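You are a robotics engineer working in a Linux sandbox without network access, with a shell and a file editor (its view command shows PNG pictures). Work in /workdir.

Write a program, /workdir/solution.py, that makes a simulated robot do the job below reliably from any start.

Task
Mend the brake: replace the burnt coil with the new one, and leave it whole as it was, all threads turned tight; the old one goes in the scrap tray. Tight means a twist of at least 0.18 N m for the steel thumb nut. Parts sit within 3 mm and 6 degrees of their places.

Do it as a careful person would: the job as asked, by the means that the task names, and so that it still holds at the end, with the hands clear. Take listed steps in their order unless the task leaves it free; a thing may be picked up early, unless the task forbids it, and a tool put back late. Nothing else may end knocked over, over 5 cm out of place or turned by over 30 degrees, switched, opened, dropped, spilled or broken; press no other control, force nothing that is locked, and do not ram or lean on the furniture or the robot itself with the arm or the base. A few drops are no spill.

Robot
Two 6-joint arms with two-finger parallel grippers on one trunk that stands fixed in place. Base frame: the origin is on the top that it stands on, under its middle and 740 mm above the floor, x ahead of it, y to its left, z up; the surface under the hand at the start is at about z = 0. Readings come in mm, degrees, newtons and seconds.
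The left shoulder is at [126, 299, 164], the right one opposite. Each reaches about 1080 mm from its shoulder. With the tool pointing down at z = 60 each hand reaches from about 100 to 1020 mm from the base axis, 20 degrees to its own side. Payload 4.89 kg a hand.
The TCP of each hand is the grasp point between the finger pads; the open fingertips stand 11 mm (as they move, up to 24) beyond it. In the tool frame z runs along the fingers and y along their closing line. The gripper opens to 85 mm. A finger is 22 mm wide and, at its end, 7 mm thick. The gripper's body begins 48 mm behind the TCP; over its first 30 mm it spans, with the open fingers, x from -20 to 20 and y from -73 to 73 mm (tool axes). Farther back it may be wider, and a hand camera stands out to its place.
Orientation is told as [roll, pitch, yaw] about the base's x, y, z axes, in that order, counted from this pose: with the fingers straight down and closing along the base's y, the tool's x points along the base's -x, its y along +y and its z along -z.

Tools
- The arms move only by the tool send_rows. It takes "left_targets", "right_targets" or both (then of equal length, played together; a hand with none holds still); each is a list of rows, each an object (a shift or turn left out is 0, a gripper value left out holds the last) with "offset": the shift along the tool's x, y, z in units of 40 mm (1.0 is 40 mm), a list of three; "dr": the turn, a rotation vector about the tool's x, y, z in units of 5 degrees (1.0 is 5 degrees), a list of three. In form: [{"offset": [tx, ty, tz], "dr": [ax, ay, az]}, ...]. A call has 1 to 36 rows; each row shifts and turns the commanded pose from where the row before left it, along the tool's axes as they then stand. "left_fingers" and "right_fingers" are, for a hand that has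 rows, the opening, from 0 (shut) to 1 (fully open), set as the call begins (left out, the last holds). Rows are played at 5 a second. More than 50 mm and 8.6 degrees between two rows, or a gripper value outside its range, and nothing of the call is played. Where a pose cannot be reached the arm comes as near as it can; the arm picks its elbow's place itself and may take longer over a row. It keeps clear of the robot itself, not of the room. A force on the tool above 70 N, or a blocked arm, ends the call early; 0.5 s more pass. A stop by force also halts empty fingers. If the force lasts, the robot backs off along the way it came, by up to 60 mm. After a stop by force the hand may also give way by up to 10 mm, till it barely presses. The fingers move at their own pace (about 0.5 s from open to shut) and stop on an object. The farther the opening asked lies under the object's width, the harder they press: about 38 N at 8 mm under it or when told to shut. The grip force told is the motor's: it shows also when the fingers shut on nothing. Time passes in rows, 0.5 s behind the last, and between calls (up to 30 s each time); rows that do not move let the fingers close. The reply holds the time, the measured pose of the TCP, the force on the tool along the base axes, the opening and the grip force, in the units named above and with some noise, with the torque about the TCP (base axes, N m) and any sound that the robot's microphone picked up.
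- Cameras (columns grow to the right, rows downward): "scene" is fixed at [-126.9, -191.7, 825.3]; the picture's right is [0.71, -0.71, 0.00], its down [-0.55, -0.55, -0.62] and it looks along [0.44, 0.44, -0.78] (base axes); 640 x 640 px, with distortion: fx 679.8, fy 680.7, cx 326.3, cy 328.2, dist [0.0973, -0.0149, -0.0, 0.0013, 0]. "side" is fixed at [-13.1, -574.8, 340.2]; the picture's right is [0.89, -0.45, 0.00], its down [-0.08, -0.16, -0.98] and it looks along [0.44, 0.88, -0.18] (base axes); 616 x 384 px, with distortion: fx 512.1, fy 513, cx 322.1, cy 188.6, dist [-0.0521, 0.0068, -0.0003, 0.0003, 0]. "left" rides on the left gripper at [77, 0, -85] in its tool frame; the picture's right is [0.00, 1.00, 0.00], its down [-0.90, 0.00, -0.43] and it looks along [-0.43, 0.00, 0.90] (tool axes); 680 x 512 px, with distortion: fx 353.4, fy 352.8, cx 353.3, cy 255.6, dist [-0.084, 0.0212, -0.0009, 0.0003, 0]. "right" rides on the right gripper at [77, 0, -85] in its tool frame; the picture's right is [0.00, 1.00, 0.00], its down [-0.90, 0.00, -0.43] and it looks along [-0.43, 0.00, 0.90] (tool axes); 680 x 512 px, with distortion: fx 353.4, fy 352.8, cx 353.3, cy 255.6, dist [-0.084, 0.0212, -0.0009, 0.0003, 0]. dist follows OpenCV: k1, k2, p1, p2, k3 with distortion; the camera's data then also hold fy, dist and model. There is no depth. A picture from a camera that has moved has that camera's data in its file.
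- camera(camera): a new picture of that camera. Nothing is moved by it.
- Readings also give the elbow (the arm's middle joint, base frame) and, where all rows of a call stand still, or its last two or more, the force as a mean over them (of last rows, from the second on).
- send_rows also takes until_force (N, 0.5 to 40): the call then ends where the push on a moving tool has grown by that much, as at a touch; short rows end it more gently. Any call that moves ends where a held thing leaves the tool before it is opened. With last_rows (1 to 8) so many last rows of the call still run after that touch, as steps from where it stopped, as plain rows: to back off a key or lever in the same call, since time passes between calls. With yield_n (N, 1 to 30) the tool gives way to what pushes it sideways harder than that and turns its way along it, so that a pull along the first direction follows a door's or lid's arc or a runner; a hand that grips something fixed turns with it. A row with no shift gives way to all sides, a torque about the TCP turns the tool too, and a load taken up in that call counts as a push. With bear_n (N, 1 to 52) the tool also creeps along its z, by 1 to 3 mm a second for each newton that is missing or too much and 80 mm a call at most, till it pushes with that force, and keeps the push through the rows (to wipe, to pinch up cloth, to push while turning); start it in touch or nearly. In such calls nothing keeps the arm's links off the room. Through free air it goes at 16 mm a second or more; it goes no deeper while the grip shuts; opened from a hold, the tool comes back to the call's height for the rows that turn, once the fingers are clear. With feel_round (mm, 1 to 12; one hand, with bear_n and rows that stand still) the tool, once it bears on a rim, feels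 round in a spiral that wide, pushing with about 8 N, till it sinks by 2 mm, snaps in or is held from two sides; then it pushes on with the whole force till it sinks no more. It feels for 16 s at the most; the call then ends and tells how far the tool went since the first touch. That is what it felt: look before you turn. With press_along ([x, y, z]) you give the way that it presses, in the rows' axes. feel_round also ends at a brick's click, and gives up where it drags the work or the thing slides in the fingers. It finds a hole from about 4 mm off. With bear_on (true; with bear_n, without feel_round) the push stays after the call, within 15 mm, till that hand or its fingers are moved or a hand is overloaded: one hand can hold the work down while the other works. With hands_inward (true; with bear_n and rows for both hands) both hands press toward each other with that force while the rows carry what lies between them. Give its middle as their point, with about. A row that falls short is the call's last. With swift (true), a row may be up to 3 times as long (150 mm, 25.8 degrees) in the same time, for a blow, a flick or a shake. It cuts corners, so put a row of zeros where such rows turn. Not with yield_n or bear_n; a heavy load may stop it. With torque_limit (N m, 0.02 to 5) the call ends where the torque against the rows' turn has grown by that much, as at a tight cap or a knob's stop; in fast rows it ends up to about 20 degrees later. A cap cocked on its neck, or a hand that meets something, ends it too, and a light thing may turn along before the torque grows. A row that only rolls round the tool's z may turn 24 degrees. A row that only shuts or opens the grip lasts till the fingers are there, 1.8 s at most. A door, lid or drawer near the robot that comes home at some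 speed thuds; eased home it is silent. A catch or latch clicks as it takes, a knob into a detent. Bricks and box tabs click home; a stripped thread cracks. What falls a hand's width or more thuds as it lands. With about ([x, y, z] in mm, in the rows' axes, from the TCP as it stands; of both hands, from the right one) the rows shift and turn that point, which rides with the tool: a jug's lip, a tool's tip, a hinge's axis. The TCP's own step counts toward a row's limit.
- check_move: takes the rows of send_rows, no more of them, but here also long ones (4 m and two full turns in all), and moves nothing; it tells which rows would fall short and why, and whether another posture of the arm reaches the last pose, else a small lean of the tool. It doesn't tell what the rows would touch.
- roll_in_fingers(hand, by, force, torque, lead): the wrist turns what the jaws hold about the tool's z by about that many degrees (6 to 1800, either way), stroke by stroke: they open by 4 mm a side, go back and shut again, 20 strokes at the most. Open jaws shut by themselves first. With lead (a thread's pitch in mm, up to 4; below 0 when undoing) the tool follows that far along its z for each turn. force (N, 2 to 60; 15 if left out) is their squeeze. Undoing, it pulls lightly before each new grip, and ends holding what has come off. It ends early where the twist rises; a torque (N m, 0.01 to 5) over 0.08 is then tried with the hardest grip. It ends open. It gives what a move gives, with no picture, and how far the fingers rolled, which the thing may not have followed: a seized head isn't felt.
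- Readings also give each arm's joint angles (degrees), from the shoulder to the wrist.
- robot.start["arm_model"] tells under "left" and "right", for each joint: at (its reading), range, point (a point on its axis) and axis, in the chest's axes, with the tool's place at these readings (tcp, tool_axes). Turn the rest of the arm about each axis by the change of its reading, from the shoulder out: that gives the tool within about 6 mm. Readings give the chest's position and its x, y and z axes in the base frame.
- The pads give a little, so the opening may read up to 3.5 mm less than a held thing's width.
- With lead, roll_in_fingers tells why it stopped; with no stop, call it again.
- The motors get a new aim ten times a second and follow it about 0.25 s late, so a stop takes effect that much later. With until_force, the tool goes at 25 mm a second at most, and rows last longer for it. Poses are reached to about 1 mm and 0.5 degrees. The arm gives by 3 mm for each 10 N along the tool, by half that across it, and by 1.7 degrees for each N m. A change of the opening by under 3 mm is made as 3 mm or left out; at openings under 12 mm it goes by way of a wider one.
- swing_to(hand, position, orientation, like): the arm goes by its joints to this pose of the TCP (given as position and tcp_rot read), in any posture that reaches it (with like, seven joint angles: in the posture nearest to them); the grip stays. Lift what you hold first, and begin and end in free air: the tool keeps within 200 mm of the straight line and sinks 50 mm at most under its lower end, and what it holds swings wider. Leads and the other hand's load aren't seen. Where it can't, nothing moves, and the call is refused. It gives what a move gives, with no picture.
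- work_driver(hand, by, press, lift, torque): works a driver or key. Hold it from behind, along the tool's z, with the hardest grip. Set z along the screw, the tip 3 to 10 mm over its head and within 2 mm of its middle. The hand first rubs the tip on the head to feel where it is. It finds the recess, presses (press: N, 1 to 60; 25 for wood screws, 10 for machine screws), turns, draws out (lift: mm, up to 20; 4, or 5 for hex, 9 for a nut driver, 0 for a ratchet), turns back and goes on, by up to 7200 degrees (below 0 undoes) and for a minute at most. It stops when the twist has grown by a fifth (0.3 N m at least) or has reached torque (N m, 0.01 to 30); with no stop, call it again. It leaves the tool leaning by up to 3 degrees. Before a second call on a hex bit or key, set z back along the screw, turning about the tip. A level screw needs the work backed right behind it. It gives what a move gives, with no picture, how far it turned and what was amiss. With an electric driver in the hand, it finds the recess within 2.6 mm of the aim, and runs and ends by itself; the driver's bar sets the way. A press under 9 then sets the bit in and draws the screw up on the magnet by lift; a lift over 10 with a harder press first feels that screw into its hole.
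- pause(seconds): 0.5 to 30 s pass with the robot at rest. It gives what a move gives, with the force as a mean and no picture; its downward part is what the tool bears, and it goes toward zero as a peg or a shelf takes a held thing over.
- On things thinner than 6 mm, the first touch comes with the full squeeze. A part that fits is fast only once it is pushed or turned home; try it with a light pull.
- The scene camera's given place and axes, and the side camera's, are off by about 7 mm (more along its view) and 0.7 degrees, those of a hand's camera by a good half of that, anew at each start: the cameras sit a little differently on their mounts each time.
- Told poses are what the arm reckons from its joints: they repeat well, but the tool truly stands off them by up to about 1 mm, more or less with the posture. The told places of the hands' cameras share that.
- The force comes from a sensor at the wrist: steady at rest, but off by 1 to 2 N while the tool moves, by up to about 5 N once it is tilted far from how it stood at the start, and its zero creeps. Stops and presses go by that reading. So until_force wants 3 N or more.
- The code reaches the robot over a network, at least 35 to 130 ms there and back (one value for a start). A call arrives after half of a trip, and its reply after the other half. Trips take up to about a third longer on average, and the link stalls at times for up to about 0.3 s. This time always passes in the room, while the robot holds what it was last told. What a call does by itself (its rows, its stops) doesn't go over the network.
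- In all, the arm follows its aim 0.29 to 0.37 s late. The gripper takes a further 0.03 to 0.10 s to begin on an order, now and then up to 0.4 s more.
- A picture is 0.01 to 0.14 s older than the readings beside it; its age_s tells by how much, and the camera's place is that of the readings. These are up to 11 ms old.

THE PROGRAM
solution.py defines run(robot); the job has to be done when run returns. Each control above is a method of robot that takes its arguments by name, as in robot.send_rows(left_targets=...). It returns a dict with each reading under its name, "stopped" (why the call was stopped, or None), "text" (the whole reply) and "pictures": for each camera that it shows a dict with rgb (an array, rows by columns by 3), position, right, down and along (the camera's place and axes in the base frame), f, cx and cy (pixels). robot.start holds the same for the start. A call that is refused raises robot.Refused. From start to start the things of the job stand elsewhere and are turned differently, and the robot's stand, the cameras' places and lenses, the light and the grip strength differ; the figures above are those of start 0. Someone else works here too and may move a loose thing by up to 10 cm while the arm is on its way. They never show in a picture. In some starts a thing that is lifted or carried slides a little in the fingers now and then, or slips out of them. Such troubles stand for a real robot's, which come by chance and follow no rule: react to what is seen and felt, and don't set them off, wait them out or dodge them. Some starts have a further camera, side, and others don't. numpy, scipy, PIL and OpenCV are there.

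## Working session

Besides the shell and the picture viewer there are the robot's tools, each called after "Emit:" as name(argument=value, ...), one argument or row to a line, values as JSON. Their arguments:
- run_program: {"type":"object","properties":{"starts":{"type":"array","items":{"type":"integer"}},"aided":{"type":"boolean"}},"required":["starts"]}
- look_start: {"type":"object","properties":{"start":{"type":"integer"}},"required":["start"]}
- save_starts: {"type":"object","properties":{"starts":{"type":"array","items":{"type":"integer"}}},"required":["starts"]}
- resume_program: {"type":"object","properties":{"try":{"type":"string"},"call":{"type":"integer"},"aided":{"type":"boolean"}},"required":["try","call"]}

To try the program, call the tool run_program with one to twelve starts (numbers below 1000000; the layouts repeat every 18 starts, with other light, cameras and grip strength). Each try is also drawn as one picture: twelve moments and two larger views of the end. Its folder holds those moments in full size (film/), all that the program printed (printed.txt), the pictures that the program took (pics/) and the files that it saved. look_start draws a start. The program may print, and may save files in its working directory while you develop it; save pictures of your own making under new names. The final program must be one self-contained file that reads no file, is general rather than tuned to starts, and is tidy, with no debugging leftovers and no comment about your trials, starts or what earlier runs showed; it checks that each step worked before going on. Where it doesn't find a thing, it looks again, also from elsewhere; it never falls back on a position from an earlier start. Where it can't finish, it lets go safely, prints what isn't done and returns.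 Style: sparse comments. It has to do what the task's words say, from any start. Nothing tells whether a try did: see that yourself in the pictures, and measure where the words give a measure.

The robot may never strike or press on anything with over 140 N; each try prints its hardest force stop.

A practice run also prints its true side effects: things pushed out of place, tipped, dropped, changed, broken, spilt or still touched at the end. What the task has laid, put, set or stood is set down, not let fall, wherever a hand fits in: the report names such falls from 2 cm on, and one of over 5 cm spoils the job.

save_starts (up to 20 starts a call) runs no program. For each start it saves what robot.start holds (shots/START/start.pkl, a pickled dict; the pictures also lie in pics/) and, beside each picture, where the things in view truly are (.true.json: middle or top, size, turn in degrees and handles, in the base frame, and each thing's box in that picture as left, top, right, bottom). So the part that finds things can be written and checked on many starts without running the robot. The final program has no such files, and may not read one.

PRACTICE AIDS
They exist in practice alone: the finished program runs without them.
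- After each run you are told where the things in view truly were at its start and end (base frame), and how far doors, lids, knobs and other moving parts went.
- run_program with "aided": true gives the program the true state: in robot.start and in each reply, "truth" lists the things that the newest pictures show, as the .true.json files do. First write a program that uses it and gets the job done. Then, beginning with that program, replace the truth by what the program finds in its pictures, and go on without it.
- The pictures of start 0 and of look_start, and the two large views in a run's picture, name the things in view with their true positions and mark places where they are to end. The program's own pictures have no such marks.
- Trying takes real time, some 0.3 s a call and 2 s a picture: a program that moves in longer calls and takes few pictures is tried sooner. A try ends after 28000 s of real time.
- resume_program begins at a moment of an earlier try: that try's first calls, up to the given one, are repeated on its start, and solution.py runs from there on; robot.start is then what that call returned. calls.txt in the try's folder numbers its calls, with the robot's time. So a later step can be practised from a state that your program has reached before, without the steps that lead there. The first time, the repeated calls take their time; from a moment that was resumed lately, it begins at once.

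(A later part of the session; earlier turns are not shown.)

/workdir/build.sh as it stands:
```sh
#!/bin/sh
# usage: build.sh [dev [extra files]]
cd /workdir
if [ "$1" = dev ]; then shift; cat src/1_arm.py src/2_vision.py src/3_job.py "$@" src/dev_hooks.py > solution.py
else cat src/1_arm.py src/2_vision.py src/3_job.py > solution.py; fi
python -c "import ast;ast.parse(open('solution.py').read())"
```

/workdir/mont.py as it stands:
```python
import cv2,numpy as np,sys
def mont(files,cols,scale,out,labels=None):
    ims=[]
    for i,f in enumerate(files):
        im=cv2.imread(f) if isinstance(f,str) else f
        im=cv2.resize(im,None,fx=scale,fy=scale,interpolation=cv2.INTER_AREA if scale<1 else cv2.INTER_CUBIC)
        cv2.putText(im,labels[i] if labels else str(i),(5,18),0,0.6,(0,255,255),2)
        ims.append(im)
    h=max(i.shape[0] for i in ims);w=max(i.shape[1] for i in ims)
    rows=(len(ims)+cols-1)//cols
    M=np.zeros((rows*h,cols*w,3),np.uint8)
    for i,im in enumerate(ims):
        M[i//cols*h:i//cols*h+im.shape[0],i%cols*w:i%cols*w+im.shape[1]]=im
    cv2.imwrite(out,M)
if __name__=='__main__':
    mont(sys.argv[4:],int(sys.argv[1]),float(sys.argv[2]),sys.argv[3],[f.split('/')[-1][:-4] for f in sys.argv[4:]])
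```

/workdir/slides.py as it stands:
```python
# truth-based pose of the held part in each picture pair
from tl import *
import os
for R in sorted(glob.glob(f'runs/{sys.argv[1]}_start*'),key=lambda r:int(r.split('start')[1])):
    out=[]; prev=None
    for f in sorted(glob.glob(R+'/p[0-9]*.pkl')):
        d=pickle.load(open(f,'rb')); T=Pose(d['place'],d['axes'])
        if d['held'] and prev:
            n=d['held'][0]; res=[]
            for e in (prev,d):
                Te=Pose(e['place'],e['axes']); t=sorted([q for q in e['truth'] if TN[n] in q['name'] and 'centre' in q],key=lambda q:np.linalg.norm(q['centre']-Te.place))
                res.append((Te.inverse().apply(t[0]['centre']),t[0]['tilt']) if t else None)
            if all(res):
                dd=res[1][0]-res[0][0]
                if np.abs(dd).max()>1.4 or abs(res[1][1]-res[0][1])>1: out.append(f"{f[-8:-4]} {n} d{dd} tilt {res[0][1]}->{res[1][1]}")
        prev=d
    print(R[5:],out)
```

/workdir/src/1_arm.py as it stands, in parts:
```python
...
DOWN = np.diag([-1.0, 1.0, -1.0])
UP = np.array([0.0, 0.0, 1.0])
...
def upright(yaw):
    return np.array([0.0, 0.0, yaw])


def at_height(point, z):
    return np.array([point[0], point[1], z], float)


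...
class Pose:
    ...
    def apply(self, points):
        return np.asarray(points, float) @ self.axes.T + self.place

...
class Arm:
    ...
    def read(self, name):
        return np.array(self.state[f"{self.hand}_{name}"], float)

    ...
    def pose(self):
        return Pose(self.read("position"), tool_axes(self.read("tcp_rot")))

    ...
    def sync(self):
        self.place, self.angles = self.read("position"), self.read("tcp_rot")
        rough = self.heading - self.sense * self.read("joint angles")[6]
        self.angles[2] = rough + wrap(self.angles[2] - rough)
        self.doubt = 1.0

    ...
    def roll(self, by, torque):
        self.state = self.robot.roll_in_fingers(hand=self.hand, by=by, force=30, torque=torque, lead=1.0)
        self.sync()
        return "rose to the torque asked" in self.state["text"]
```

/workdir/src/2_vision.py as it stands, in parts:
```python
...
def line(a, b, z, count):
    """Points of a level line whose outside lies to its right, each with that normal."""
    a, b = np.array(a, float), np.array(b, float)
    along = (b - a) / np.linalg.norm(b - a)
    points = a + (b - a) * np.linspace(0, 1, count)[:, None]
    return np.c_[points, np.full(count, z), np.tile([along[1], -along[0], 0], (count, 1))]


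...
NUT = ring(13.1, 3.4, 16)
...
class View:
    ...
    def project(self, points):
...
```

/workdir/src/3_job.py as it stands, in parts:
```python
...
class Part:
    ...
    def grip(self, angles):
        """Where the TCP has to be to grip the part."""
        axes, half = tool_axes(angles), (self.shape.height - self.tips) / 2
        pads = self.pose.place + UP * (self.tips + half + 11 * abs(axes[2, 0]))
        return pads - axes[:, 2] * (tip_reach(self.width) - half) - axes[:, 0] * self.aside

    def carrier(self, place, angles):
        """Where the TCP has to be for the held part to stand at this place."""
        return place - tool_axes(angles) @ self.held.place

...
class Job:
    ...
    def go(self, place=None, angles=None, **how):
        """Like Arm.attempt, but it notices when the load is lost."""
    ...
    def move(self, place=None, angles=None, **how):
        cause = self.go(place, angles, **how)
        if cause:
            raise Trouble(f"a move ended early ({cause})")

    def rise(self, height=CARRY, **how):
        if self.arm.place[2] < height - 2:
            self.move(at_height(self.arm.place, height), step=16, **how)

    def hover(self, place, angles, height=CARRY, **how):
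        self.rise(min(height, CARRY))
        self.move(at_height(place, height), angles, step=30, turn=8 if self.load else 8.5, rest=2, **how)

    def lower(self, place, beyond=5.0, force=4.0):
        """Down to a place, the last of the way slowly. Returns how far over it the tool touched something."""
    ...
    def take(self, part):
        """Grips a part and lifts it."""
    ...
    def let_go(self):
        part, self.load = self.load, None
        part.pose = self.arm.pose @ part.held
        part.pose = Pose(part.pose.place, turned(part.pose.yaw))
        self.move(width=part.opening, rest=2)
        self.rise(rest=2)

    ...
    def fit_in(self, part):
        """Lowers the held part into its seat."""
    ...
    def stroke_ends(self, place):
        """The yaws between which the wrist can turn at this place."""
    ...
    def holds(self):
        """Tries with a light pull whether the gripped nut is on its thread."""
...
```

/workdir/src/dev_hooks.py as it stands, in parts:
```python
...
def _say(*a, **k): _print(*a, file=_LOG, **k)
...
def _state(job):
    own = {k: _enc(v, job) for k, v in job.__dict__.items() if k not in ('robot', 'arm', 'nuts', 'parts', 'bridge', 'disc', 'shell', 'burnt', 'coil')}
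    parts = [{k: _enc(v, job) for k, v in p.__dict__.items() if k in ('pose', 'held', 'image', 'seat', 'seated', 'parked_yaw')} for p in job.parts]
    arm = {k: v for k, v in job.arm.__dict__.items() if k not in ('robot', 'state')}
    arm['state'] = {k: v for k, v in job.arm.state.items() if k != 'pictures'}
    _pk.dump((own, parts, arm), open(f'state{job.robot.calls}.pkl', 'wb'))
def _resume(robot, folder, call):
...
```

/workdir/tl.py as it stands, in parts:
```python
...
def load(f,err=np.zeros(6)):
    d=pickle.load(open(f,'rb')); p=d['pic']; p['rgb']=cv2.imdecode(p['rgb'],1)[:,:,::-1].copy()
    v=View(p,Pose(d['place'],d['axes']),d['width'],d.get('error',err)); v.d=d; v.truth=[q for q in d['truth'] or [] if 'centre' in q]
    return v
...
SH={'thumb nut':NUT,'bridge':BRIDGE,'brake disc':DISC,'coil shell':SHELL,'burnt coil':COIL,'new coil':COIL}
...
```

Emit:
run_program(
  starts=[1,2,3,4,5,6,7,8],
  aided=true,
)

```text
start 1: the program ran to its end; ended at 484 s after 272 calls; force stops 0; side effects: none; picture: runs/014_start1/film.png
truly, at the start (base frame, mm): spool brake body middle [175.0, 100.0, 43.0], turned -90.0 degrees; new coil middle [110.0, 241.0, 15.0], turned -40.0 degrees; steel coil shell middle [175.0, 100.0, 37.0], turned -90.0 degrees; lined brake disc middle [175.0, 100.0, 60.0], turned -90.0 degrees; orange brake bridge middle [175.0, 100.0, 73.0], turned -90.0 degrees; steel thumb nut middle [175.0, 155.0, 86.0], turned -90.0 degrees; steel thumb nut middle [175.0, 45.0, 86.0], turned -90.0 degrees; scrap tray top [177.0, -201.0, 4.0], turned -113.0 degrees; leaflet middle [523.0, 187.0, 133.0], turned -81.0 degrees
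truly, at the end (base frame, mm): spool brake body middle [175.0, 100.0, 43.0], turned -90.0 degrees; new coil middle [175.0, 100.0, 35.0], turned -104.0 degrees; steel coil shell middle [175.0, 100.0, 37.0], turned -90.0 degrees; lined brake disc middle [285.0, -18.0, 6.0], turned -93.0 degrees; orange brake bridge middle [310.0, 140.0, 5.0], turned -45.0 degrees; steel thumb nut middle [270.0, 100.0, 8.0], turned 20.0 degrees; steel thumb nut middle [281.0, 49.0, 8.0], turned -29.0 degrees; scrap tray top [178.0, -201.0, 4.0], turned -113.0 degrees; scrap tray middle [178.0, -201.0, 14.0], turned -113.0 degrees; leaflet middle [523.0, 187.0, 133.0], turned -81.0 degrees
~^^^^^^^^^^^^^^^^^^^^^^^^^^^^^^^^^^^^^^^^^^^^^^^^^^^
  File "solution.py", line 580, in move
    cause = self.go(place, angles, **how)
  File "solution.py", line 576, in go
    raise Dropped(f"the {part.name} slipped out of the fingers")
<run_path>.Dropped: the brake disc slipped out of the fingers

start 2: the program ran to its end; ended at 486 s after 288 calls; force stops 0; side effects: none; picture: runs/014_start2/film.png
truly, at the start (base frame, mm): spool brake body middle [225.0, 50.0, 43.0], turned -90.0 degrees; new coil middle [94.0, 276.0, 15.0], turned 46.0 degrees; steel coil shell middle [225.0, 50.0, 37.0], turned -90.0 degrees; lined brake disc middle [225.0, 50.0, 60.0], turned -90.0 degrees; orange brake bridge middle [225.0, 50.0, 73.0], turned -90.0 degrees; steel thumb nut middle [225.0, 105.0, 86.0], turned -90.0 degrees; steel thumb nut middle [225.0, -5.0, 86.0], turned -90.0 degrees; scrap tray top [170.0, -148.0, 4.0], turned -80.0 degrees; leaflet middle [631.0, 43.0, 133.0], turned -96.0 degrees; scrap tray middle [170.0, -148.0, 14.0], turned -80.0 degrees
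truly, at the end (base frame, mm): spool brake body middle [225.0, 50.0, 43.0], turned -90.0 degrees; steel coil shell middle [226.0, 49.0, 37.0], turned -90.0 degrees; lined brake disc middle [225.0, 50.0, 60.0], turned -90.0 degrees; orange brake bridge middle [226.0, 50.0, 73.0], turned -90.0 degrees; steel thumb nut middle [320.0, 50.0, 8.0], turned 13.0 degrees; steel thumb nut middle [330.0, -1.0, 8.0], turned -39.0 degrees; burnt coil middle [172.0, -148.0, 19.0], turned -78.0 degrees; scrap tray top [170.0, -148.0, 4.0], turned -80.0 degrees; scrap tray middle [170.0, -148.0, 14.0], turned -80.0 degrees; leaflet middle [631.0, 43.0, 133.0], turned -96.0 degrees

start 3: the program ran to its end; ended at 501 s after 286 calls; force stops 0; side effects: none; picture: runs/014_start3/film.png
truly, at the start (base frame, mm): spool brake body middle [275.0, 100.0, 43.0], turned -90.0 degrees; new coil middle [304.0, 238.0, 15.0], turned 22.0 degrees; steel coil shell middle [275.0, 100.0, 37.0], turned -90.0 degrees; lined brake disc middle [275.0, 100.0, 60.0], turned -90.0 degrees; orange brake bridge middle [275.0, 100.0, 73.0], turned -90.0 degrees; steel thumb nut middle [275.0, 155.0, 86.0], turned -90.0 degrees; steel thumb nut middle [275.0, 45.0, 86.0], turned -90.0 degrees; scrap tray top [225.0, -79.0, 4.0], turned -68.0 degrees; leaflet middle [587.0, 145.0, 133.0], turned -108.0 degrees
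truly, at the end (base frame, mm): spool brake body middle [275.0, 100.0, 43.0], turned -90.0 degrees; new coil middle [275.0, 100.0, 35.0], turned -8.0 degrees; steel coil shell middle [274.0, 100.0, 37.0], turned -90.0 degrees; lined brake disc middle [275.0, 100.0, 60.0], turned -90.0 degrees; orange brake bridge middle [275.0, 100.0, 73.0], turned -90.0 degrees; steel thumb nut middle [380.0, 200.0, 8.0], turned -33.0 degrees; steel thumb nut middle [380.0, 140.0, 8.0], turned 56.0 degrees; burnt coil middle [224.0, -77.0, 19.0], turned -70.0 degrees; scrap tray top [225.0, -79.0, 4.0], turned -68.0 degrees; scrap tray middle [225.0, -79.0, 14.0], turned -68.0 degrees; leaflet middle [587.0, 145.0, 133.0], turned -108.0 degrees

start 4: the program ran to its end; ended at 529 s after 295 calls; force stops 0; side effects: none; picture: runs/014_start4/film.png
truly, at the start (base frame, mm): spool brake body middle [225.0, 50.0, 43.0], turned -90.0 degrees; new coil middle [282.0, 265.0, 15.0], turned 91.0 degrees; steel coil shell middle [225.0, 50.0, 37.0], turned -90.0 degrees; lined brake disc middle [225.0, 50.0, 60.0], turned -90.0 degrees; orange brake bridge middle [225.0, 50.0, 73.0], turned -90.0 degrees; steel thumb nut middle [225.0, 105.0, 86.0], turned -90.0 degrees; steel thumb nut middle [225.0, -5.0, 86.0], turned -90.0 degrees; scrap tray top [163.0, -154.0, 4.0], turned -115.0 degrees; leaflet middle [536.0, 189.0, 133.0], turned -93.0 degrees
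truly, at the end (base frame, mm): spool brake body middle [225.0, 50.0, 43.0], turned -90.0 degrees; new coil middle [225.0, 50.0, 35.0], turned 75.0 degrees; steel coil shell middle [226.0, 50.0, 37.0], turned -90.0 degrees; lined brake disc middle [225.0, 50.0, 60.0], turned -90.0 degrees; orange brake bridge middle [226.0, 50.0, 73.0], turned -90.0 degrees; steel thumb nut middle [330.0, 21.0, 8.0], turned -32.0 degrees; steel thumb nut middle [329.0, 80.0, 8.0], turned -39.0 degrees; scrap tray top [163.0, -154.0, 4.0], turned -115.0 degrees; scrap tray middle [163.0, -154.0, 14.0], turned -115.0 degrees; leaflet middle [536.0, 189.0, 133.0], turned -93.0 degrees

start 5: the program ran to its end; ended at 489 s after 287 calls; force stops 0; side effects: sb disc is still touched; picture: runs/014_start5/film.png
truly, at the start (base frame, mm): spool brake body middle [275.0, 100.0, 43.0], turned -90.0 degrees; new coil middle [402.0, 171.0, 15.0], turned -56.0 degrees; steel coil shell middle [275.0, 100.0, 37.0], turned -90.0 degrees; lined brake disc middle [275.0, 100.0, 60.0], turned -90.0 degrees; orange brake bridge middle [275.0, 100.0, 73.0], turned -90.0 degrees; steel thumb nut middle [275.0, 155.0, 86.0], turned -90.0 degrees; steel thumb nut middle [275.0, 45.0, 86.0], turned -90.0 degrees; scrap tray top [271.0, -75.0, 4.0], turned -95.0 degrees; leaflet middle [630.0, 6.0, 133.0], turned -82.0 degrees; scrap tray middle [271.0, -75.0, 14.0], turned -95.0 degrees
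truly, at the end (base frame, mm): spool brake body middle [275.0, 100.0, 43.0], turned -90.0 degrees; new coil middle [275.0, 100.0, 35.0], turned -55.0 degrees; steel coil shell middle [276.0, 101.0, 37.0], turned -90.0 degrees; lined brake disc middle [276.0, 100.0, 123.0], turned -90.0 degrees; orange brake bridge middle [412.0, 11.0, 5.0], turned -135.0 degrees; steel thumb nut middle [371.0, 60.0, 8.0], turned 11.0 degrees; steel thumb nut middle [421.0, 91.0, 8.0], turned -85.0 degrees; scrap tray top [271.0, -75.0, 4.0], turned -95.0 degrees; scrap tray middle [271.0, -75.0, 14.0], turned -95.0 degrees; leaflet middle [630.0, 6.0, 133.0], turned -82.0 degrees
t_in(part)
    ~~~~~~~~~~~^^^^^^
  File "solution.py", line 1002, in g
    try: r = f(self, *a, **k)
             ~^^^^^^^^^^^^^^^
  File "solution.py", line 875, in fit_in
    raise Trouble(f"the {part.name} would not go into its seat")
<run_path>.Trouble: the brake disc would not go into its seat

start 6: the program ran to its end; ended at 515 s after 287 calls; force stops 0; side effects: none; picture: runs/014_start6/film.png
truly, at the start (base frame, mm): spool brake body middle [225.0, 150.0, 43.0], turned -90.0 degrees; new coil middle [213.0, 296.0, 15.0], turned 19.0 degrees; steel coil shell middle [225.0, 150.0, 37.0], turned -90.0 degrees; lined brake disc middle [225.0, 150.0, 60.0], turned -90.0 degrees; orange brake bridge middle [225.0, 150.0, 73.0], turned -90.0 degrees; steel thumb nut middle [225.0, 205.0, 86.0], turned -90.0 degrees; steel thumb nut middle [225.0, 95.0, 86.0], turned -90.0 degrees; scrap tray top [323.0, -54.0, 4.0], turned -59.0 degrees; scrap tray middle [323.0, -54.0, 14.0], turned -59.0 degrees; leaflet middle [592.0, 201.0, 133.0], turned -107.0 degrees
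truly, at the end (base frame, mm): spool brake body middle [225.0, 150.0, 43.0], turned -90.0 degrees; new coil middle [225.0, 150.0, 35.0], turned 46.0 degrees; steel coil shell middle [225.0, 150.0, 37.0], turned -90.0 degrees; lined brake disc middle [225.0, 150.0, 60.0], turned -90.0 degrees; orange brake bridge middle [225.0, 150.0, 73.0], turned -90.0 degrees; steel thumb nut middle [319.0, 150.0, 8.0], turned 17.0 degrees; steel thumb nut middle [329.0, 200.0, 8.0], turned 59.0 degrees; burnt coil middle [323.0, -54.0, 19.0], turned -103.0 degrees; scrap tray top [323.0, -54.0, 4.0], turned -59.0 degrees; scrap tray middle [323.0, -54.0, 14.0], turned -59.0 degrees; leaflet middle [592.0, 201.0, 133.0], turned -107.0 degrees

start 7: the program ran to its end; ended at 551 s after 308 calls; force stops 0; side effects: none; picture: runs/014_start7/film.png
truly, at the start (base frame, mm): spool brake body middle [275.0, 200.0, 43.0], turned -90.0 degrees; new coil middle [175.0, 289.0, 15.0], turned 66.0 degrees; steel coil shell middle [275.0, 200.0, 37.0], turned -90.0 degrees; lined brake disc middle [275.0, 200.0, 60.0], turned -90.0 degrees; orange brake bridge middle [275.0, 200.0, 73.0], turned -90.0 degrees; steel thumb nut middle [275.0, 255.0, 86.0], turned -90.0 degrees; steel thumb nut middle [275.0, 145.0, 86.0], turned -90.0 degrees; scrap tray top [345.0, -68.0, 4.0], turned -101.0 degrees; leaflet middle [652.0, 102.0, 133.0], turned -73.0 degrees; scrap tray middle [345.0, -68.0, 14.0], turned -101.0 degrees
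truly, at the end (base frame, mm): spool brake body middle [275.0, 200.0, 43.0], turned -90.0 degrees; new coil middle [275.0, 199.0, 35.0], turned 108.0 degrees; steel coil shell middle [276.0, 199.0, 37.0], turned -91.0 degrees; lined brake disc middle [276.0, 200.0, 60.0], turned -90.0 degrees; orange brake bridge middle [275.0, 199.0, 73.0], turned -90.0 degrees; steel thumb nut middle [370.0, 200.0, 8.0], turned 16.0 degrees; steel thumb nut middle [381.0, 259.0, 8.0], turned -34.0 degrees; burnt coil middle [347.0, -69.0, 19.0], turned -102.0 degrees; scrap tray top [345.0, -68.0, 4.0], turned -101.0 degrees; scrap tray middle [345.0, -68.0, 14.0], turned -101.0 degrees; leaflet middle [652.0, 102.0, 133.0], turned -73.0 degrees

start 8: the program ran to its end; ended at 533 s after 287 calls; force stops 0; side effects: none; picture: runs/014_start8/film.png
truly, at the start (base frame, mm): spool brake body middle [225.0, 200.0, 43.0], turned -90.0 degrees; new coil middle [387.0, 266.0, 15.0], turned 48.0 degrees; steel coil shell middle [225.0, 200.0, 37.0], turned -90.0 degrees; lined brake disc middle [225.0, 200.0, 60.0], turned -90.0 degrees; orange brake bridge middle [225.0, 200.0, 73.0], turned -90.0 degrees; steel thumb nut middle [225.0, 255.0, 86.0], turned -90.0 degrees; steel thumb nut middle [225.0, 145.0, 86.0], turned -90.0 degrees; scrap tray top [185.0, -7.0, 4.0], turned -64.0 degrees; leaflet middle [554.0, 317.0, 133.0], turned -93.0 degrees; scrap tray middle [185.0, -7.0, 14.0], turned -64.0 degrees
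truly, at the end (base frame, mm): spool brake body middle [225.0, 200.0, 43.0], turned -90.0 degrees; new coil middle [225.0, 200.0, 35.0], turned 93.0 degrees; steel coil shell middle [226.0, 199.0, 37.0], turned -90.0 degrees; lined brake disc middle [225.0, 200.0, 60.0], turned -90.0 degrees; orange brake bridge middle [226.0, 200.0, 73.0], turned -90.0 degrees; steel thumb nut middle [321.0, 200.0, 8.0], turned 18.0 degrees; steel thumb nut middle [310.0, 320.0, 8.0], turned 14.0 degrees; scrap tray middle [185.0, -7.0, 14.0], turned -64.0 degrees; leaflet middle [554.0, 317.0, 133.0], turned -93.0 degrees
```

```bash
cd /workdir && python slides.py 014; for s in 1 5; do echo == $s; grep -v '^  File\|^    \S\|^    ' runs/014_start$s/log.txt | tail -14 | cut -c1-170; grep STOP runs/014_start$s/log.txt; done; sed -n 5p runs/014_start2/log.txt; sed -n 5p runs/014_start3/log.txt
```

```text
014_start1 ['p020 burnt coil d[-0.2   1.35 -0.23] tilt 0->10']
014_start2 []
014_start3 []
014_start4 []
014_start5 ['p032 brake disc d[ 0.1 -0.6  0.7] tilt 1->3']
014_start6 []
014_start7 []
014_start8 []
== 1
  lower [259.09 239.12  28.69] -> None F [ 0.5 -0.3 -0.6]
  study_grip p25 0.83 w 56.8 held [-0.62  0.   29.64] pitch 0.0 image [-0.36  0.87 -0.03]
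fit_in coil shell call 254 t 454 pic 26
  check_grip p26 0.53 w 56.8 held [-0.62  0.   29.64] pitch 0.0 image [-0.36  0.87 -0.03]
  lower [174.07  99.28  48.8 ] -> 0.1 F [ 0.2 -0.5 -1.6]
take brake disc call 262 t 468 pic 27
  search p27 [279.35 -19.57  -0.84]
  lower [279.35 -19.57  21.81] -> None F [-0.1 -0.7 -0.2]
  study_grip p28 0.75 w 54.1 held [-0.54  0.   23.14] pitch -0.0 image [-0.5   1.16  0.51]
   STOP 272 send_rows stopped in row 7 (right hand): the held thing left the tool; the commanded pose is now the measured one
  !! take: the brake disc slipped out of the fingers call 272 pic 29 at [279.9 -19.9 139. ]
Traceback (most recent call last):
<run_path>.Dropped: the brake disc slipped out of the fingers

   STOP 272 send_rows stopped in row 7 (right hand): the held thing left the tool; the commanded pose is now the measured one
== 5
  lower [275.12 100.3   75.1 ] -> 18.2 F [-0.7 -0.2 -1.9]
  check_grip p30 1.20 w 54.1 held [ 0.68  0.   21.99] pitch -0.3 image [-0.75 -0.35  0.05]
  lower [275.12 100.3   75.1 ] -> 18.6 F [-0.3 -0.5 -2.1]
  lower [275.12 100.3   75.1 ] -> 18.1 F [-1.  -1.3 -1. ]
  check_grip p31 1.35 w 54.1 held [ 0.68  0.   21.99] pitch -0.3 image [-0.75 -0.35  0.05]
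  lower [275.12 100.3   75.1 ] -> 18.4 F [-0.6 -0.2 -1.2]
  lower [275.12 100.3   75.1 ] -> 16.9 F [-1.8 -1.9 -2.7]
  check_grip p32 1.43 w 54.1 held [ 0.68  0.   21.99] pitch -0.3 image [-0.75 -0.35  0.05]
  lower [275.12 100.3   75.1 ] -> 17.9 F [-1.4 -1.   0.5]
  lower [275.12 100.3   75.1 ] -> 17.6 F [-1.7 -1.2 -1.5]
  !! fit_in: the brake disc would not go into its seat call 287 pic 33 at [275.7 101.3 137.4]
Traceback (most recent call last):
<run_path>.Trouble: the brake disc would not go into its seat

[104.5 104.8 -0.5 | 0.0 7.4][105.4 106.4 0.5 | 0.0 7.7][106.3 107.6 -0.5 | 0.0 4.5][107.2 109.0 -0.4 | 0.0 4.2][108.1 110.0 0.1 | 0.0 5.4][109.0 112.1 0.0 | 0.0 5.0][110.0 114.2 -0.4 | 2.6 0.1]  study_grip p8 0.79 w 25.6 held [ 0.    0.   26.25] pitch -0.0 image [3.25 0.74 0.53]
[105.1 106.4 -3.5 | 0.0 6.4][106.0 108.1 0.0 | 0.0 9.2][107.0 109.3 -3.4 | 0.0 5.2][107.9 110.7 -3.4 | 0.1 6.4][108.8 112.8 -0.8 | 0.0 8.1][109.7 113.9 -0.9 | 0.0 9.9][110.6 115.6 -1.1 | 2.7 0.3]  study_grip p8 0.75 w 25.8 held [-0.05  0.   26.25] pitch 0.1 image [ 2.99 -0.04  0.78]
```

```bash
cd /workdir
grep -n "^fit_in\|^unscrew" runs/014_start2/log.txt
cat > src/x.py <<'E'

def run(robot):
    job = _resume(robot, '014_start2', CALL); arm = job.arm
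    job.fit_in(job.bridge)
    def st(t): _say(f'{t}: cmd {arm.place[2]:.1f} d {arm.pose.place - arm.place} yaw {arm.yaw:.0f} F {arm.read("contact_force")} T {arm.read("torque")[2]:.2f} w {arm.width:.1f}')
    def truth():
        r = robot.camera(camera='right')
        _say('   truth', [(q['centre'], q['yaw'], q['tilt']) for q in r['truth'] if 'nut' in q['name'] and q['centre'][2] > 40])
    nut = job.nuts[0]
    job.take(nut)
    seat = job.brake @ nut.seat
    job.hover(nut.carrier(seat.place, arm.angles), arm.angles)
    low, high = job.stroke_ends(nut.grip(upright(0)) * [0, 0, 1] * 0 + at_height(seat.place, 105))
    job.move(nut.carrier(seat.place + 30 * UP, upright(high)), upright(high), turn=8)
    _state(job); _say('state', robot.calls)
    over = job.lower(nut.carrier(seat.place + 6 * UP, upright(high))); st('touch'); truth()
    job.go(arm.place - 1.5 * UP, rest=3); st('press')
    place = arm.place.copy()
    for k in range(9):
        c = job.go(arm.place - 0.92 * UP, upright(low), turn=23, rest=2, torque_limit=0.15); st(f'stroke {c}')
        if k < 2 or c: truth()
        if c: break
        if k == 0:
            job.go(arm.place + 1.5 * UP); _say(job.holds()); st('held')
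        job.load = None
        job.go(width=36, rest=2); st('open')
        job.move(angles=upright(high), turn=23); st('back')
        job.go(width=0, rest=3); st('shut')
    _state(job); _say('state', robot.calls)
    job.load = None
    _say(arm.roll(90, 0.3), arm.state['text'][:200]); st('rolled'); job.rise(rest=2); truth()
E
C=$(grep "^fit_in bridge" runs/014_start2/log.txt | awk '{print $4}'); sed -i "s/CALL/$C/" src/x.py; ./build.sh dev src/x.py; echo $C
```

```text
3:unscrew thumb nut call 24 t 32 pic 7
9:unscrew thumb nut call 87 t 151 pic 10
43:fit_in new coil call 224 t 392 pic 23
51:fit_in coil shell call 243 t 421 pic 26
58:fit_in brake disc call 261 t 449 pic 29
66:fit_in bridge call 280 t 476 pic 32
280
```

Emit:
resume_program(
  try="014_start2",
  call=280,
  aided=true,
)

```text
start 2: the program ran to its end; ended at 600 s after 61 calls; force stops 0; side effects: none; picture: runs/015_start2/film.png
truly, at the start (base frame, mm): spool brake body middle [225.0, 50.0, 43.0], turned -90.0 degrees; new coil middle [94.0, 276.0, 15.0], turned 46.0 degrees; steel coil shell middle [225.0, 50.0, 37.0], turned -90.0 degrees; lined brake disc middle [225.0, 50.0, 60.0], turned -90.0 degrees; orange brake bridge middle [225.0, 50.0, 73.0], turned -90.0 degrees; steel thumb nut middle [225.0, 105.0, 86.0], turned -90.0 degrees; steel thumb nut middle [225.0, -5.0, 86.0], turned -90.0 degrees; scrap tray top [170.0, -148.0, 4.0], turned -80.0 degrees; leaflet middle [631.0, 43.0, 133.0], turned -96.0 degrees; scrap tray middle [170.0, -148.0, 14.0], turned -80.0 degrees
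truly, at the end (base frame, mm): spool brake body middle [225.0, 50.0, 43.0], turned -90.0 degrees; steel coil shell middle [226.0, 49.0, 37.0], turned -90.0 degrees; lined brake disc middle [225.0, 50.0, 60.0], turned -90.0 degrees; orange brake bridge middle [224.0, 50.0, 73.0], turned -90.0 degrees; steel thumb nut middle [225.0, 105.0, 86.0], turned 70.0 degrees; steel thumb nut middle [330.0, -1.0, 8.0], turned -39.0 degrees; burnt coil middle [172.0, -148.0, 19.0], turned -78.0 degrees; scrap tray top [170.0, -148.0, 4.0], turned -80.0 degrees; scrap tray middle [170.0, -148.0, 14.0], turned -80.0 degrees; leaflet middle [631.0, 43.0, 133.0], turned -96.0 degrees
```

```bash
cd /workdir && cat runs/015_start2/log.txt | cut -c1-200
```

```text
fit_in bridge call 280 t 476 pic 0
  check_grip p0 0.25 w 20.2 held [26.51  0.   26.12] pitch -0.2 image [-0.27 -0.72  0.29]
  lower [226.38  76.75  93.49] -> 0.21 F [0.1 0.2 0.7]
take thumb nut call 288 t 486 pic 1
  search p1 [320.85  50.72  -0.72]
  lower [320.85  50.72  25.54] -> None F [0.4 0.5 0.5]
  study_grip p2 0.87 w 25.2 held [ 0.21  0.   25.92] pitch 0.1 image [ 0.46 -0.43 -0.94]
state 302
  lower [225.74 105.09 109.2 ] -> 0.3 F [0.4 0.  0.5]
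touch: cmd 109.5 d [-0.14  0.69 -0.  ] yaw 223 F [0.4 0.  0.5] T 0.03 w 25.2
   truth [([225.0, 105.0, 92.0], 88.0, 0)]
press: cmd 108.0 d [-0.14  0.59  1.5 ] yaw 223 F [-1.4  2.6  2.6] T 0.03 w 25.2
stroke None: cmd 107.1 d [-0.34  0.59  1.52] yaw -107 F [-2.2  0.8  4.7] T 0.04 w 25.2
   truth [([225.0, 105.0, 91.0], 118.0, 0)]
[108.6 108.6 -0.2 | 0.0 4.9]True
held: cmd 108.6 d [-0.34  0.59  0.02] yaw -107 F [-1.6  2.7  0.2] T 0.05 w 25.2
open: cmd 108.6 d [ 0.26  0.09 -0.18] yaw -107 F [0.1 0.1 0.1] T 0.02 w 36.4
back: cmd 108.6 d [ 0.06 -0.11 -0.68] yaw 223 F [ 0.2 -0.1  0.3] T 0.01 w 36.4
shut: cmd 108.6 d [-0.74  0.29 -0.38] yaw 223 F [-1.8  1.9  0. ] T 0.02 w 25.2
stroke None: cmd 107.7 d [-0.64  0.29 -0.56] yaw -107 F [-0.5 -0.4  3.1] T 0.06 w 25.2
   truth [([225.0, 105.0, 90.0], 148.0, 0)]
open: cmd 107.7 d [-0.64  0.29 -1.46] yaw -107 F [0.  0.5 0.2] T 0.04 w 36.4
back: cmd 107.7 d [-0.34  0.29 -1.26] yaw 223 F [ 0.3  0.5 -0.1] T 0.03 w 36.4
shut: cmd 107.7 d [-0.44  0.59 -1.16] yaw 223 F [-0.7  1.7  0.5] T 0.05 w 25.2
stroke None: cmd 106.7 d [-0.44  0.49 -1.14] yaw -107 F [-1.9  2.3  2. ] T 0.06 w 25.2
open: cmd 106.7 d [-0.04  0.09 -1.24] yaw -107 F [0.4 0.1 0.7] T 0.02 w 36.4
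back: cmd 106.7 d [-0.24  0.09 -1.64] yaw 223 F [0.2 0.2 0.5] T 0.03 w 36.4
shut: cmd 106.7 d [-0.54  0.49 -1.44] yaw 223 F [-1.5  2.2  1. ] T 0.03 w 25.6
stroke None: cmd 105.8 d [-0.54  0.39 -1.62] yaw -107 F [-2.2  2.4  2.3] T 0.04 w 25.2
open: cmd 105.8 d [-0.14 -0.21 -2.62] yaw -107 F [-0.1 -0.3 -0.1] T 0.03 w 36.4
back: cmd 105.8 d [-0.24  0.19 -2.52] yaw 223 F [ 0.4  0.3 -0.2] T 0.03 w 36.4
shut: cmd 105.8 d [-0.44  0.39 -2.52] yaw 223 F [-1.2  1.3  0.2] T 0.05 w 25.2
stroke None: cmd 104.9 d [-0.14  0.49 -2.5 ] yaw -107 F [-1.3  3.6  0.2] T 0.03 w 25.2
open: cmd 104.9 d [-0.24  0.49 -2.5 ] yaw -107 F [0.2 0.1 0.3] T 0.02 w 36.4
back: cmd 104.9 d [ 0.26  0.19 -2.9 ] yaw 223 F [ 0.2 -0.4  0.5] T 0.02 w 36.4
shut: cmd 104.9 d [ 0.06  0.59 -2.5 ] yaw 223 F [-0.5  2.1  1.5] T 0.04 w 25.6
stroke None: cmd 104.0 d [-0.14  0.49 -1.98] yaw -107 F [-2.9  2.7  5.2] T 0.03 w 25.2
open: cmd 104.0 d [-0.14  0.49 -1.98] yaw -107 F [-0.2  0.2  0.1] T 0.02 w 36.4
back: cmd 104.0 d [-0.04 -0.21 -2.98] yaw 223 F [-1.1 -0.3  2.2] T 0.01 w 36.4
shut: cmd 104.0 d [-0.44  0.29 -1.58] yaw 223 F [-2.3  2.2  6.2] T 0.03 w 25.2
stroke twist: cmd 102.3 d [0. 0. 0.] yaw 42 F [-0.2  1.8  0.8] T -0.02 w 25.2
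   truth [([225.0, 105.0, 86.0], 87.0, 0)]
state 338
   STOP 339 roll_in_fingers the twist at the wrist rose to the torque asked for
True clock: 598.0
left_position: [-292.2, 652.0, 560.5]
left_tcp_rot: [0.0, -0.1, 164.9]
left_contact_force: [0.1, 0.1, -0.3]
left_mean force: [0.07, 0.25, -0.17]
left_torque: [-0.01, 0.01, -0.02]
left_gri
rolled: cmd 102.3 d [0. 0. 0.] yaw 21 F [ 0.1  0.1 -0.2] T 0.01 w 38.5
   truth [([225.0, 105.0, 86.0], 70.0, 0)]
```

```bash
cd /workdir
cat > t7.py <<'E'
from tl import *
import collections
pics=collections.defaultdict(list)
for R in sorted(glob.glob('runs/014_start*')):
    fs=sorted(glob.glob(R+'/p[0-9]*.pkl'))
    for f,g in zip(fs,fs[1:]):
        d=pickle.load(open(f,'rb')); e=pickle.load(open(g,'rb'))
        if d['who']=='study_grip' and e['held']: pics[e['held'][0]].append((f,e['held']))
pickle.dump(dict(pics),open('held.pkl','wb'))
ims=[];L=[]
for n in ('thumb nut','brake disc','coil shell','new coil','burnt coil','bridge'):
    f,h=pics[n][-1] if n!='thumb nut' else ('runs/015_start2/p002.pkl',(n,np.array([.21,0,25.92]),DOWN))
    v=load(f); po=v.tool@Pose(h[1],h[2]); sh=SH[n]; r=15 if sh is NUT else 30
    c=po.apply([0,0,sh.height])+(v.tool.axes[:,0]*27*0)
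    g=np.arange(-r,r,r/240); X,Y=np.meshgrid(g,g)
    pts=c+X[...,None]*v.tool.axes[:,1]-Y[...,None]*v.tool.axes[:,0]
    im=cv2.remap(v.lens['rgb'][:,:,::-1],v.project(pts).astype(np.float32),None,cv2.INTER_CUBIC)
    im=(255*(im/255.)**0.6).astype(np.uint8)
    for k in range(-r,r+1):
        u=int(240+k*240/r); l=7 if k%5==0 else 3
        cv2.line(im,(u,240-l),(u,240+l),(0,255,255),1); cv2.line(im,(240-l,u),(240+l,u),(0,255,255),1)
    ims.append(im);L.append(n)
mont(ims,3,1,'v/a.png',L)
E
python t7.py
```

```text
(no output)
```

View /workdir/v/a.png

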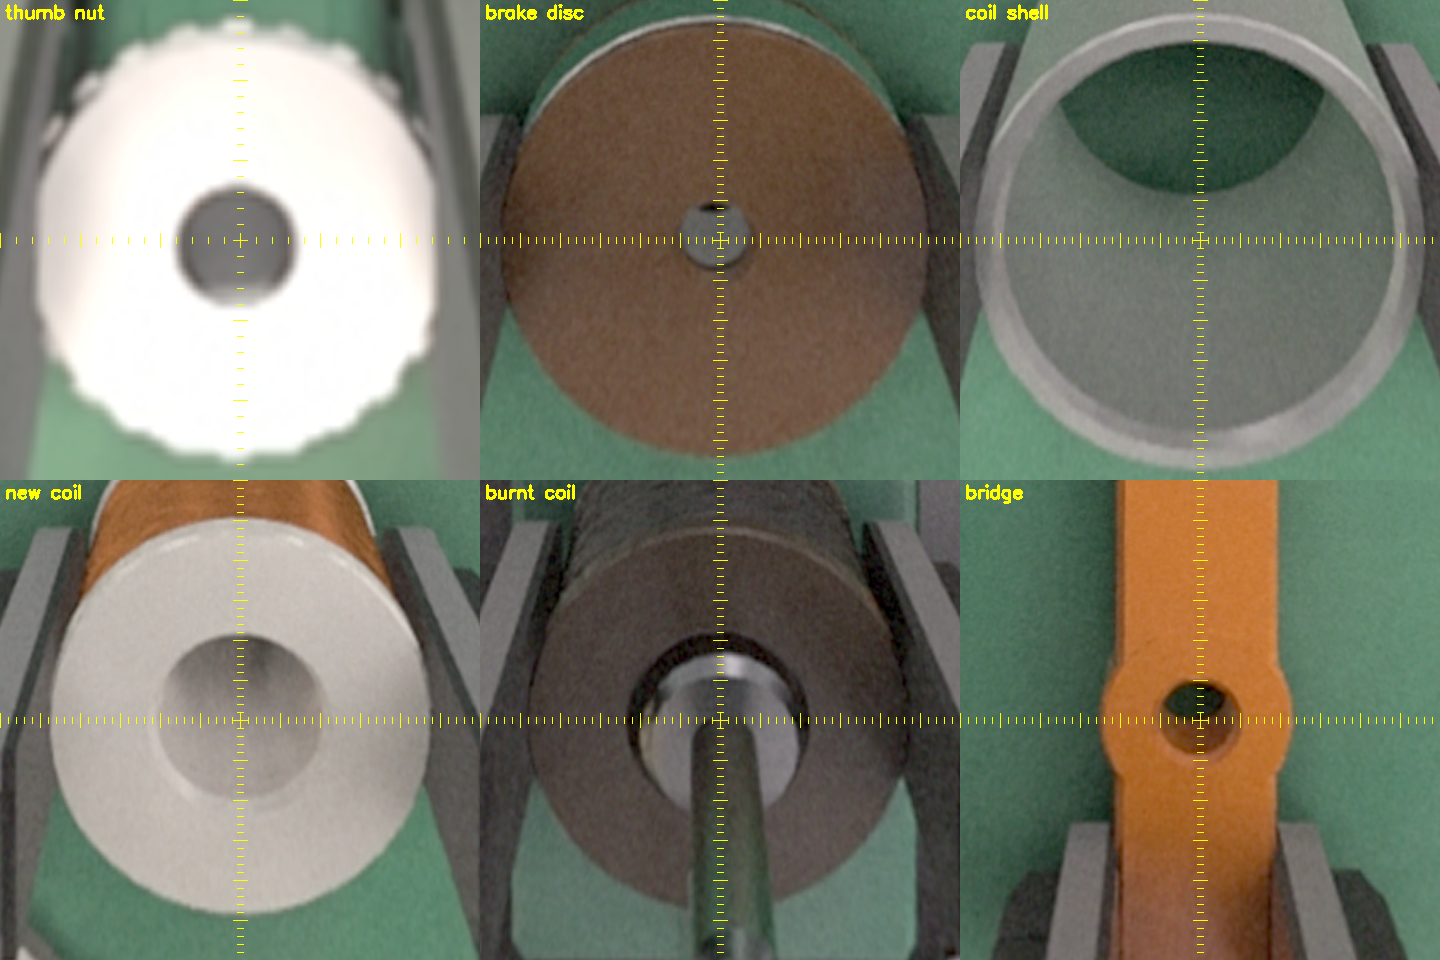

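```bash
cd /workdir && C=$(grep "^fit_in brake disc" runs/014_start5/log.txt | awk '{print $4}'); cat > src/x.py <<'E'

def run(robot):
    job = _resume(robot, '014_start5', CALL); arm = job.arm
    def st(t): _say(f'{t}: t {arm.state["clock"]:.0f} cmd {arm.place[2]:.1f} pos {arm.pose.place} rot {arm.read("tcp_rot")} F {arm.read("contact_force")} w {arm.width:.1f}')
    def truth(n):
        r = robot.camera(camera='right')
        _say('   truth', [(q['centre'], q['yaw'], q['tilt']) for q in r['truth'] if n in q['name']])
    def trial(part, n, offs):
        seat = job.brake @ part.seat
        for off, turn in offs:
            angles = upright(job.brake.yaw % 180 + turn)
            place = part.carrier(seat.place, angles) + [*off, 0]
            job.hover(place, angles)
            over = job.lower(place); st(f'{off} {turn} touch {over:.1f}')
            if over > 2:
                arm.state = robot.send_rows(right_targets=[{}] * 3, bear_n=8, feel_round=4)
                arm.sync(); st('felt'); _say('   ', arm.state['stopped'], '|', arm.state['text'].split('\n')[-1][:300]); truth(n)
                over = job.lower(at_height(arm.place, place[2])); st(f'then {over:.1f}')
            job.rise()
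    trial(job.disc, 'disc', [((0, 0), 0), ((2, 1), 0), ((-2.5, -2), 0)])
    job.fit_in(job.disc) if 0 else None
    place = job.disc.carrier((job.brake @ job.disc.seat).place, arm.angles); job.hover(place, arm.angles)
    if job.lower(place) > 2:
        arm.state = robot.send_rows(right_targets=[{}] * 3, bear_n=8, feel_round=4); arm.sync(); job.lower(at_height(arm.place, place[2]))
    job.let_go(); job.disc.seated = True
    job.take(job.bridge)
    trial(job.bridge, 'bridge', [((0, 2.2), 0), ((2.2, 0), 0), ((0, 0), 1.5)])
E
sed -i "s/CALL/$C/" src/x.py; ./build.sh dev src/x.py; echo $C
```

```text
call
```

```bash
cd /workdir && C=$(grep "^fit_in brake disc" runs/014_start5/log.txt | awk '{print $5}'); sed -i "s/'014_start5', call/'014_start5', $C/" src/x.py; ./build.sh dev src/x.py; echo $C
```

```text
262
```

Emit:
resume_program(
  try="014_start5",
  call=262,
  aided=true,
)

```text
start 5: the program ran to its end; ended at 550 s after 50 calls; force stops 0; side effects: sb bridge is still touched; picture: runs/016_start5/film.png
truly, at the start (base frame, mm): spool brake body middle [275.0, 100.0, 43.0], turned -90.0 degrees; new coil middle [402.0, 171.0, 15.0], turned -56.0 degrees; steel coil shell middle [275.0, 100.0, 37.0], turned -90.0 degrees; lined brake disc middle [275.0, 100.0, 60.0], turned -90.0 degrees; orange brake bridge middle [275.0, 100.0, 73.0], turned -90.0 degrees; steel thumb nut middle [275.0, 155.0, 86.0], turned -90.0 degrees; steel thumb nut middle [275.0, 45.0, 86.0], turned -90.0 degrees; scrap tray top [271.0, -75.0, 4.0], turned -95.0 degrees; leaflet middle [630.0, 6.0, 133.0], turned -82.0 degrees; scrap tray middle [271.0, -75.0, 14.0], turned -95.0 degrees
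truly, at the end (base frame, mm): spool brake body middle [275.0, 100.0, 43.0], turned -90.0 degrees; new coil middle [275.0, 100.0, 35.0], turned -55.0 degrees; steel coil shell middle [276.0, 101.0, 37.0], turned -90.0 degrees; lined brake disc middle [275.0, 100.0, 60.0], turned -91.0 degrees; orange brake bridge middle [276.0, 99.0, 120.0], turned -89.0 degrees; steel thumb nut middle [371.0, 60.0, 8.0], turned 11.0 degrees; steel thumb nut middle [421.0, 91.0, 8.0], turned -85.0 degrees; scrap tray top [271.0, -75.0, 4.0], turned -95.0 degrees; scrap tray middle [271.0, -75.0, 14.0], turned -95.0 degrees; leaflet middle [630.0, 6.0, 133.0], turned -82.0 degrees
```

```bash
cd /workdir && grep -v "  lower" runs/016_start5/log.txt | cut -c1-330
```

```text
(0, 0) 0 touch 18.5: t 464 cmd 93.6 pos [275.3 100.7  93.6] rot [-0.2  0.  90.1] F [-2.1 -0.4 -1.2] w 54.1
   STOP 265 send_rows stopped in row 3 (right hand): it sank and bears again, or is held from two sides; the commanded pose is now the measured one
felt: t 467 cmd 74.9 pos [274.9 100.5  74.9] rot [ 0.1  0.  90.1] F [-1.2 -0.6  0.4] w 54.1
    stopped in row 3 (right hand): it sank and bears again, or is held from two sides; the commanded pose is now the measured one | stopped in row 3 (right hand): it sank and bears again, or is held from two sides; the commanded pose is now the measured one
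   truth [([275.0, 100.0, 60.0], -90.0, 0)]
then -0.2: t 469 cmd 74.9 pos [274.9 100.5  74.9] rot [ 0.   0.  90.1] F [-1.  -0.1  0.2] w 54.1
(2, 1) 0 touch 19.4: t 474 cmd 94.5 pos [277.3 101.8  94.5] rot [ 0.1  0.  90.1] F [-0.6 -0.4  0.5] w 54.1
   STOP 271 send_rows stopped in row 3 (right hand): it sank and bears again, or is held from two sides; the commanded pose is now the measured one
felt: t 479 cmd 74.7 pos [275.  100.5  74.7] rot [ 0.   0.2 90.1] F [-1.4 -0.7  1.1] w 54.1
    stopped in row 3 (right hand): it sank and bears again, or is held from two sides; the commanded pose is now the measured one | stopped in row 3 (right hand): it sank and bears again, or is held from two sides; the commanded pose is now the measured one
   truth [([275.0, 100.0, 60.0], -90.0, 0)]
then -0.4: t 480 cmd 74.7 pos [275.  100.5  74.7] rot [ 0.   0.2 90.1] F [-0.6  0.   0.1] w 54.1
(-2.5, -2) 0 touch 19.0: t 486 cmd 94.1 pos [273.1  98.8  94.1] rot [-0.2 -0.2 90.1] F [ 0.3  0.6 -0.4] w 54.1
   STOP 277 send_rows stopped in row 3 (right hand): it sank and bears again, or is held from two sides; the commanded pose is now the measured one
felt: t 490 cmd 74.6 pos [274.5 100.8  74.6] rot [ 0.2  0.  90.1] F [-0.8 -0.9  0.5] w 54.1
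    stopped in row 3 (right hand): it sank and bears again, or is held from two sides; the commanded pose is now the measured one | stopped in row 3 (right hand): it sank and bears again, or is held from two sides; the commanded pose is now the measured one
   truth [([275.0, 100.0, 60.0], -90.0, 0)]
then -0.5: t 492 cmd 74.6 pos [274.4 100.8  74.6] rot [ 0.2  0.  90.1] F [-0.9 -0.9  0.9] w 54.1
   STOP 283 send_rows stopped in row 3 (right hand): it sank and bears again, or is held from two sides; the commanded pose is now the measured one
take bridge call 286 t 507 pic 0
  search p0 [411.45  10.77  -0.9 ]
  study_grip p1 0.87 w 19.8 held [27.05  0.   26.25] pitch -0.1 image [ 0.11 -0.49 -0.11]
(0, 2.2) 0 touch 17.3: t 527 cmd 110.7 pos [275.4 128.8 110.7] rot [ 0.1  0.1 90.2] F [-0.8 -0.3 -0.9] w 19.8
   STOP 299 send_rows stopped in row 3 (right hand): it sank and bears again, or is held from two sides; the commanded pose is now the measured one
felt: t 531 cmd 93.3 pos [274.7 127.5  93.3] rot [ 0.   0.1 90.1] F [-1.1 -0.1  0.2] w 19.8
    stopped in row 3 (right hand): it sank and bears again, or is held from two sides; the commanded pose is now the measured one | stopped in row 3 (right hand): it sank and bears again, or is held from two sides; the commanded pose is now the measured one
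   truth [([275.0, 100.0, 73.0], -90.0, 0)]
then -0.1: t 532 cmd 93.3 pos [274.7 127.6  93.3] rot [ 0.   0.  90.1] F [-0.9  0.   0.1] w 19.8
(2.2, 0) 0 touch 17.0: t 537 cmd 110.4 pos [276.4 127.1 110.4] rot [ 0.   0.  90.1] F [-2.7  0.2 -0.3] w 19.8
   STOP 305 send_rows stopped in row 3 (right hand): it sank and bears again, or is held from two sides; the commanded pose is now the measured one
felt: t 540 cmd 93.3 pos [275.  127.2  93.3] rot [-0.2  0.1 89.6] F [-1.2 -0.6 -0.1] w 19.8
    stopped in row 3 (right hand): it sank and bears again, or is held from two sides; the commanded pose is now the measured one | stopped in row 3 (right hand): it sank and bears again, or is held from two sides; the commanded pose is now the measured one
   truth [([275.0, 100.0, 73.0], -90.0, 0)]
then -0.1: t 542 cmd 93.3 pos [275.  127.2  93.3] rot [-0.2  0.  89.6] F [-1.3 -0.8  0. ] w 19.8
(0, 0) 1.5 touch 1.8: t 548 cmd 95.2 pos [274.3 127.   95.2] rot [ 0.  -0.1 91.2] F [-3.  -0.9 -1.4] w 19.8
```

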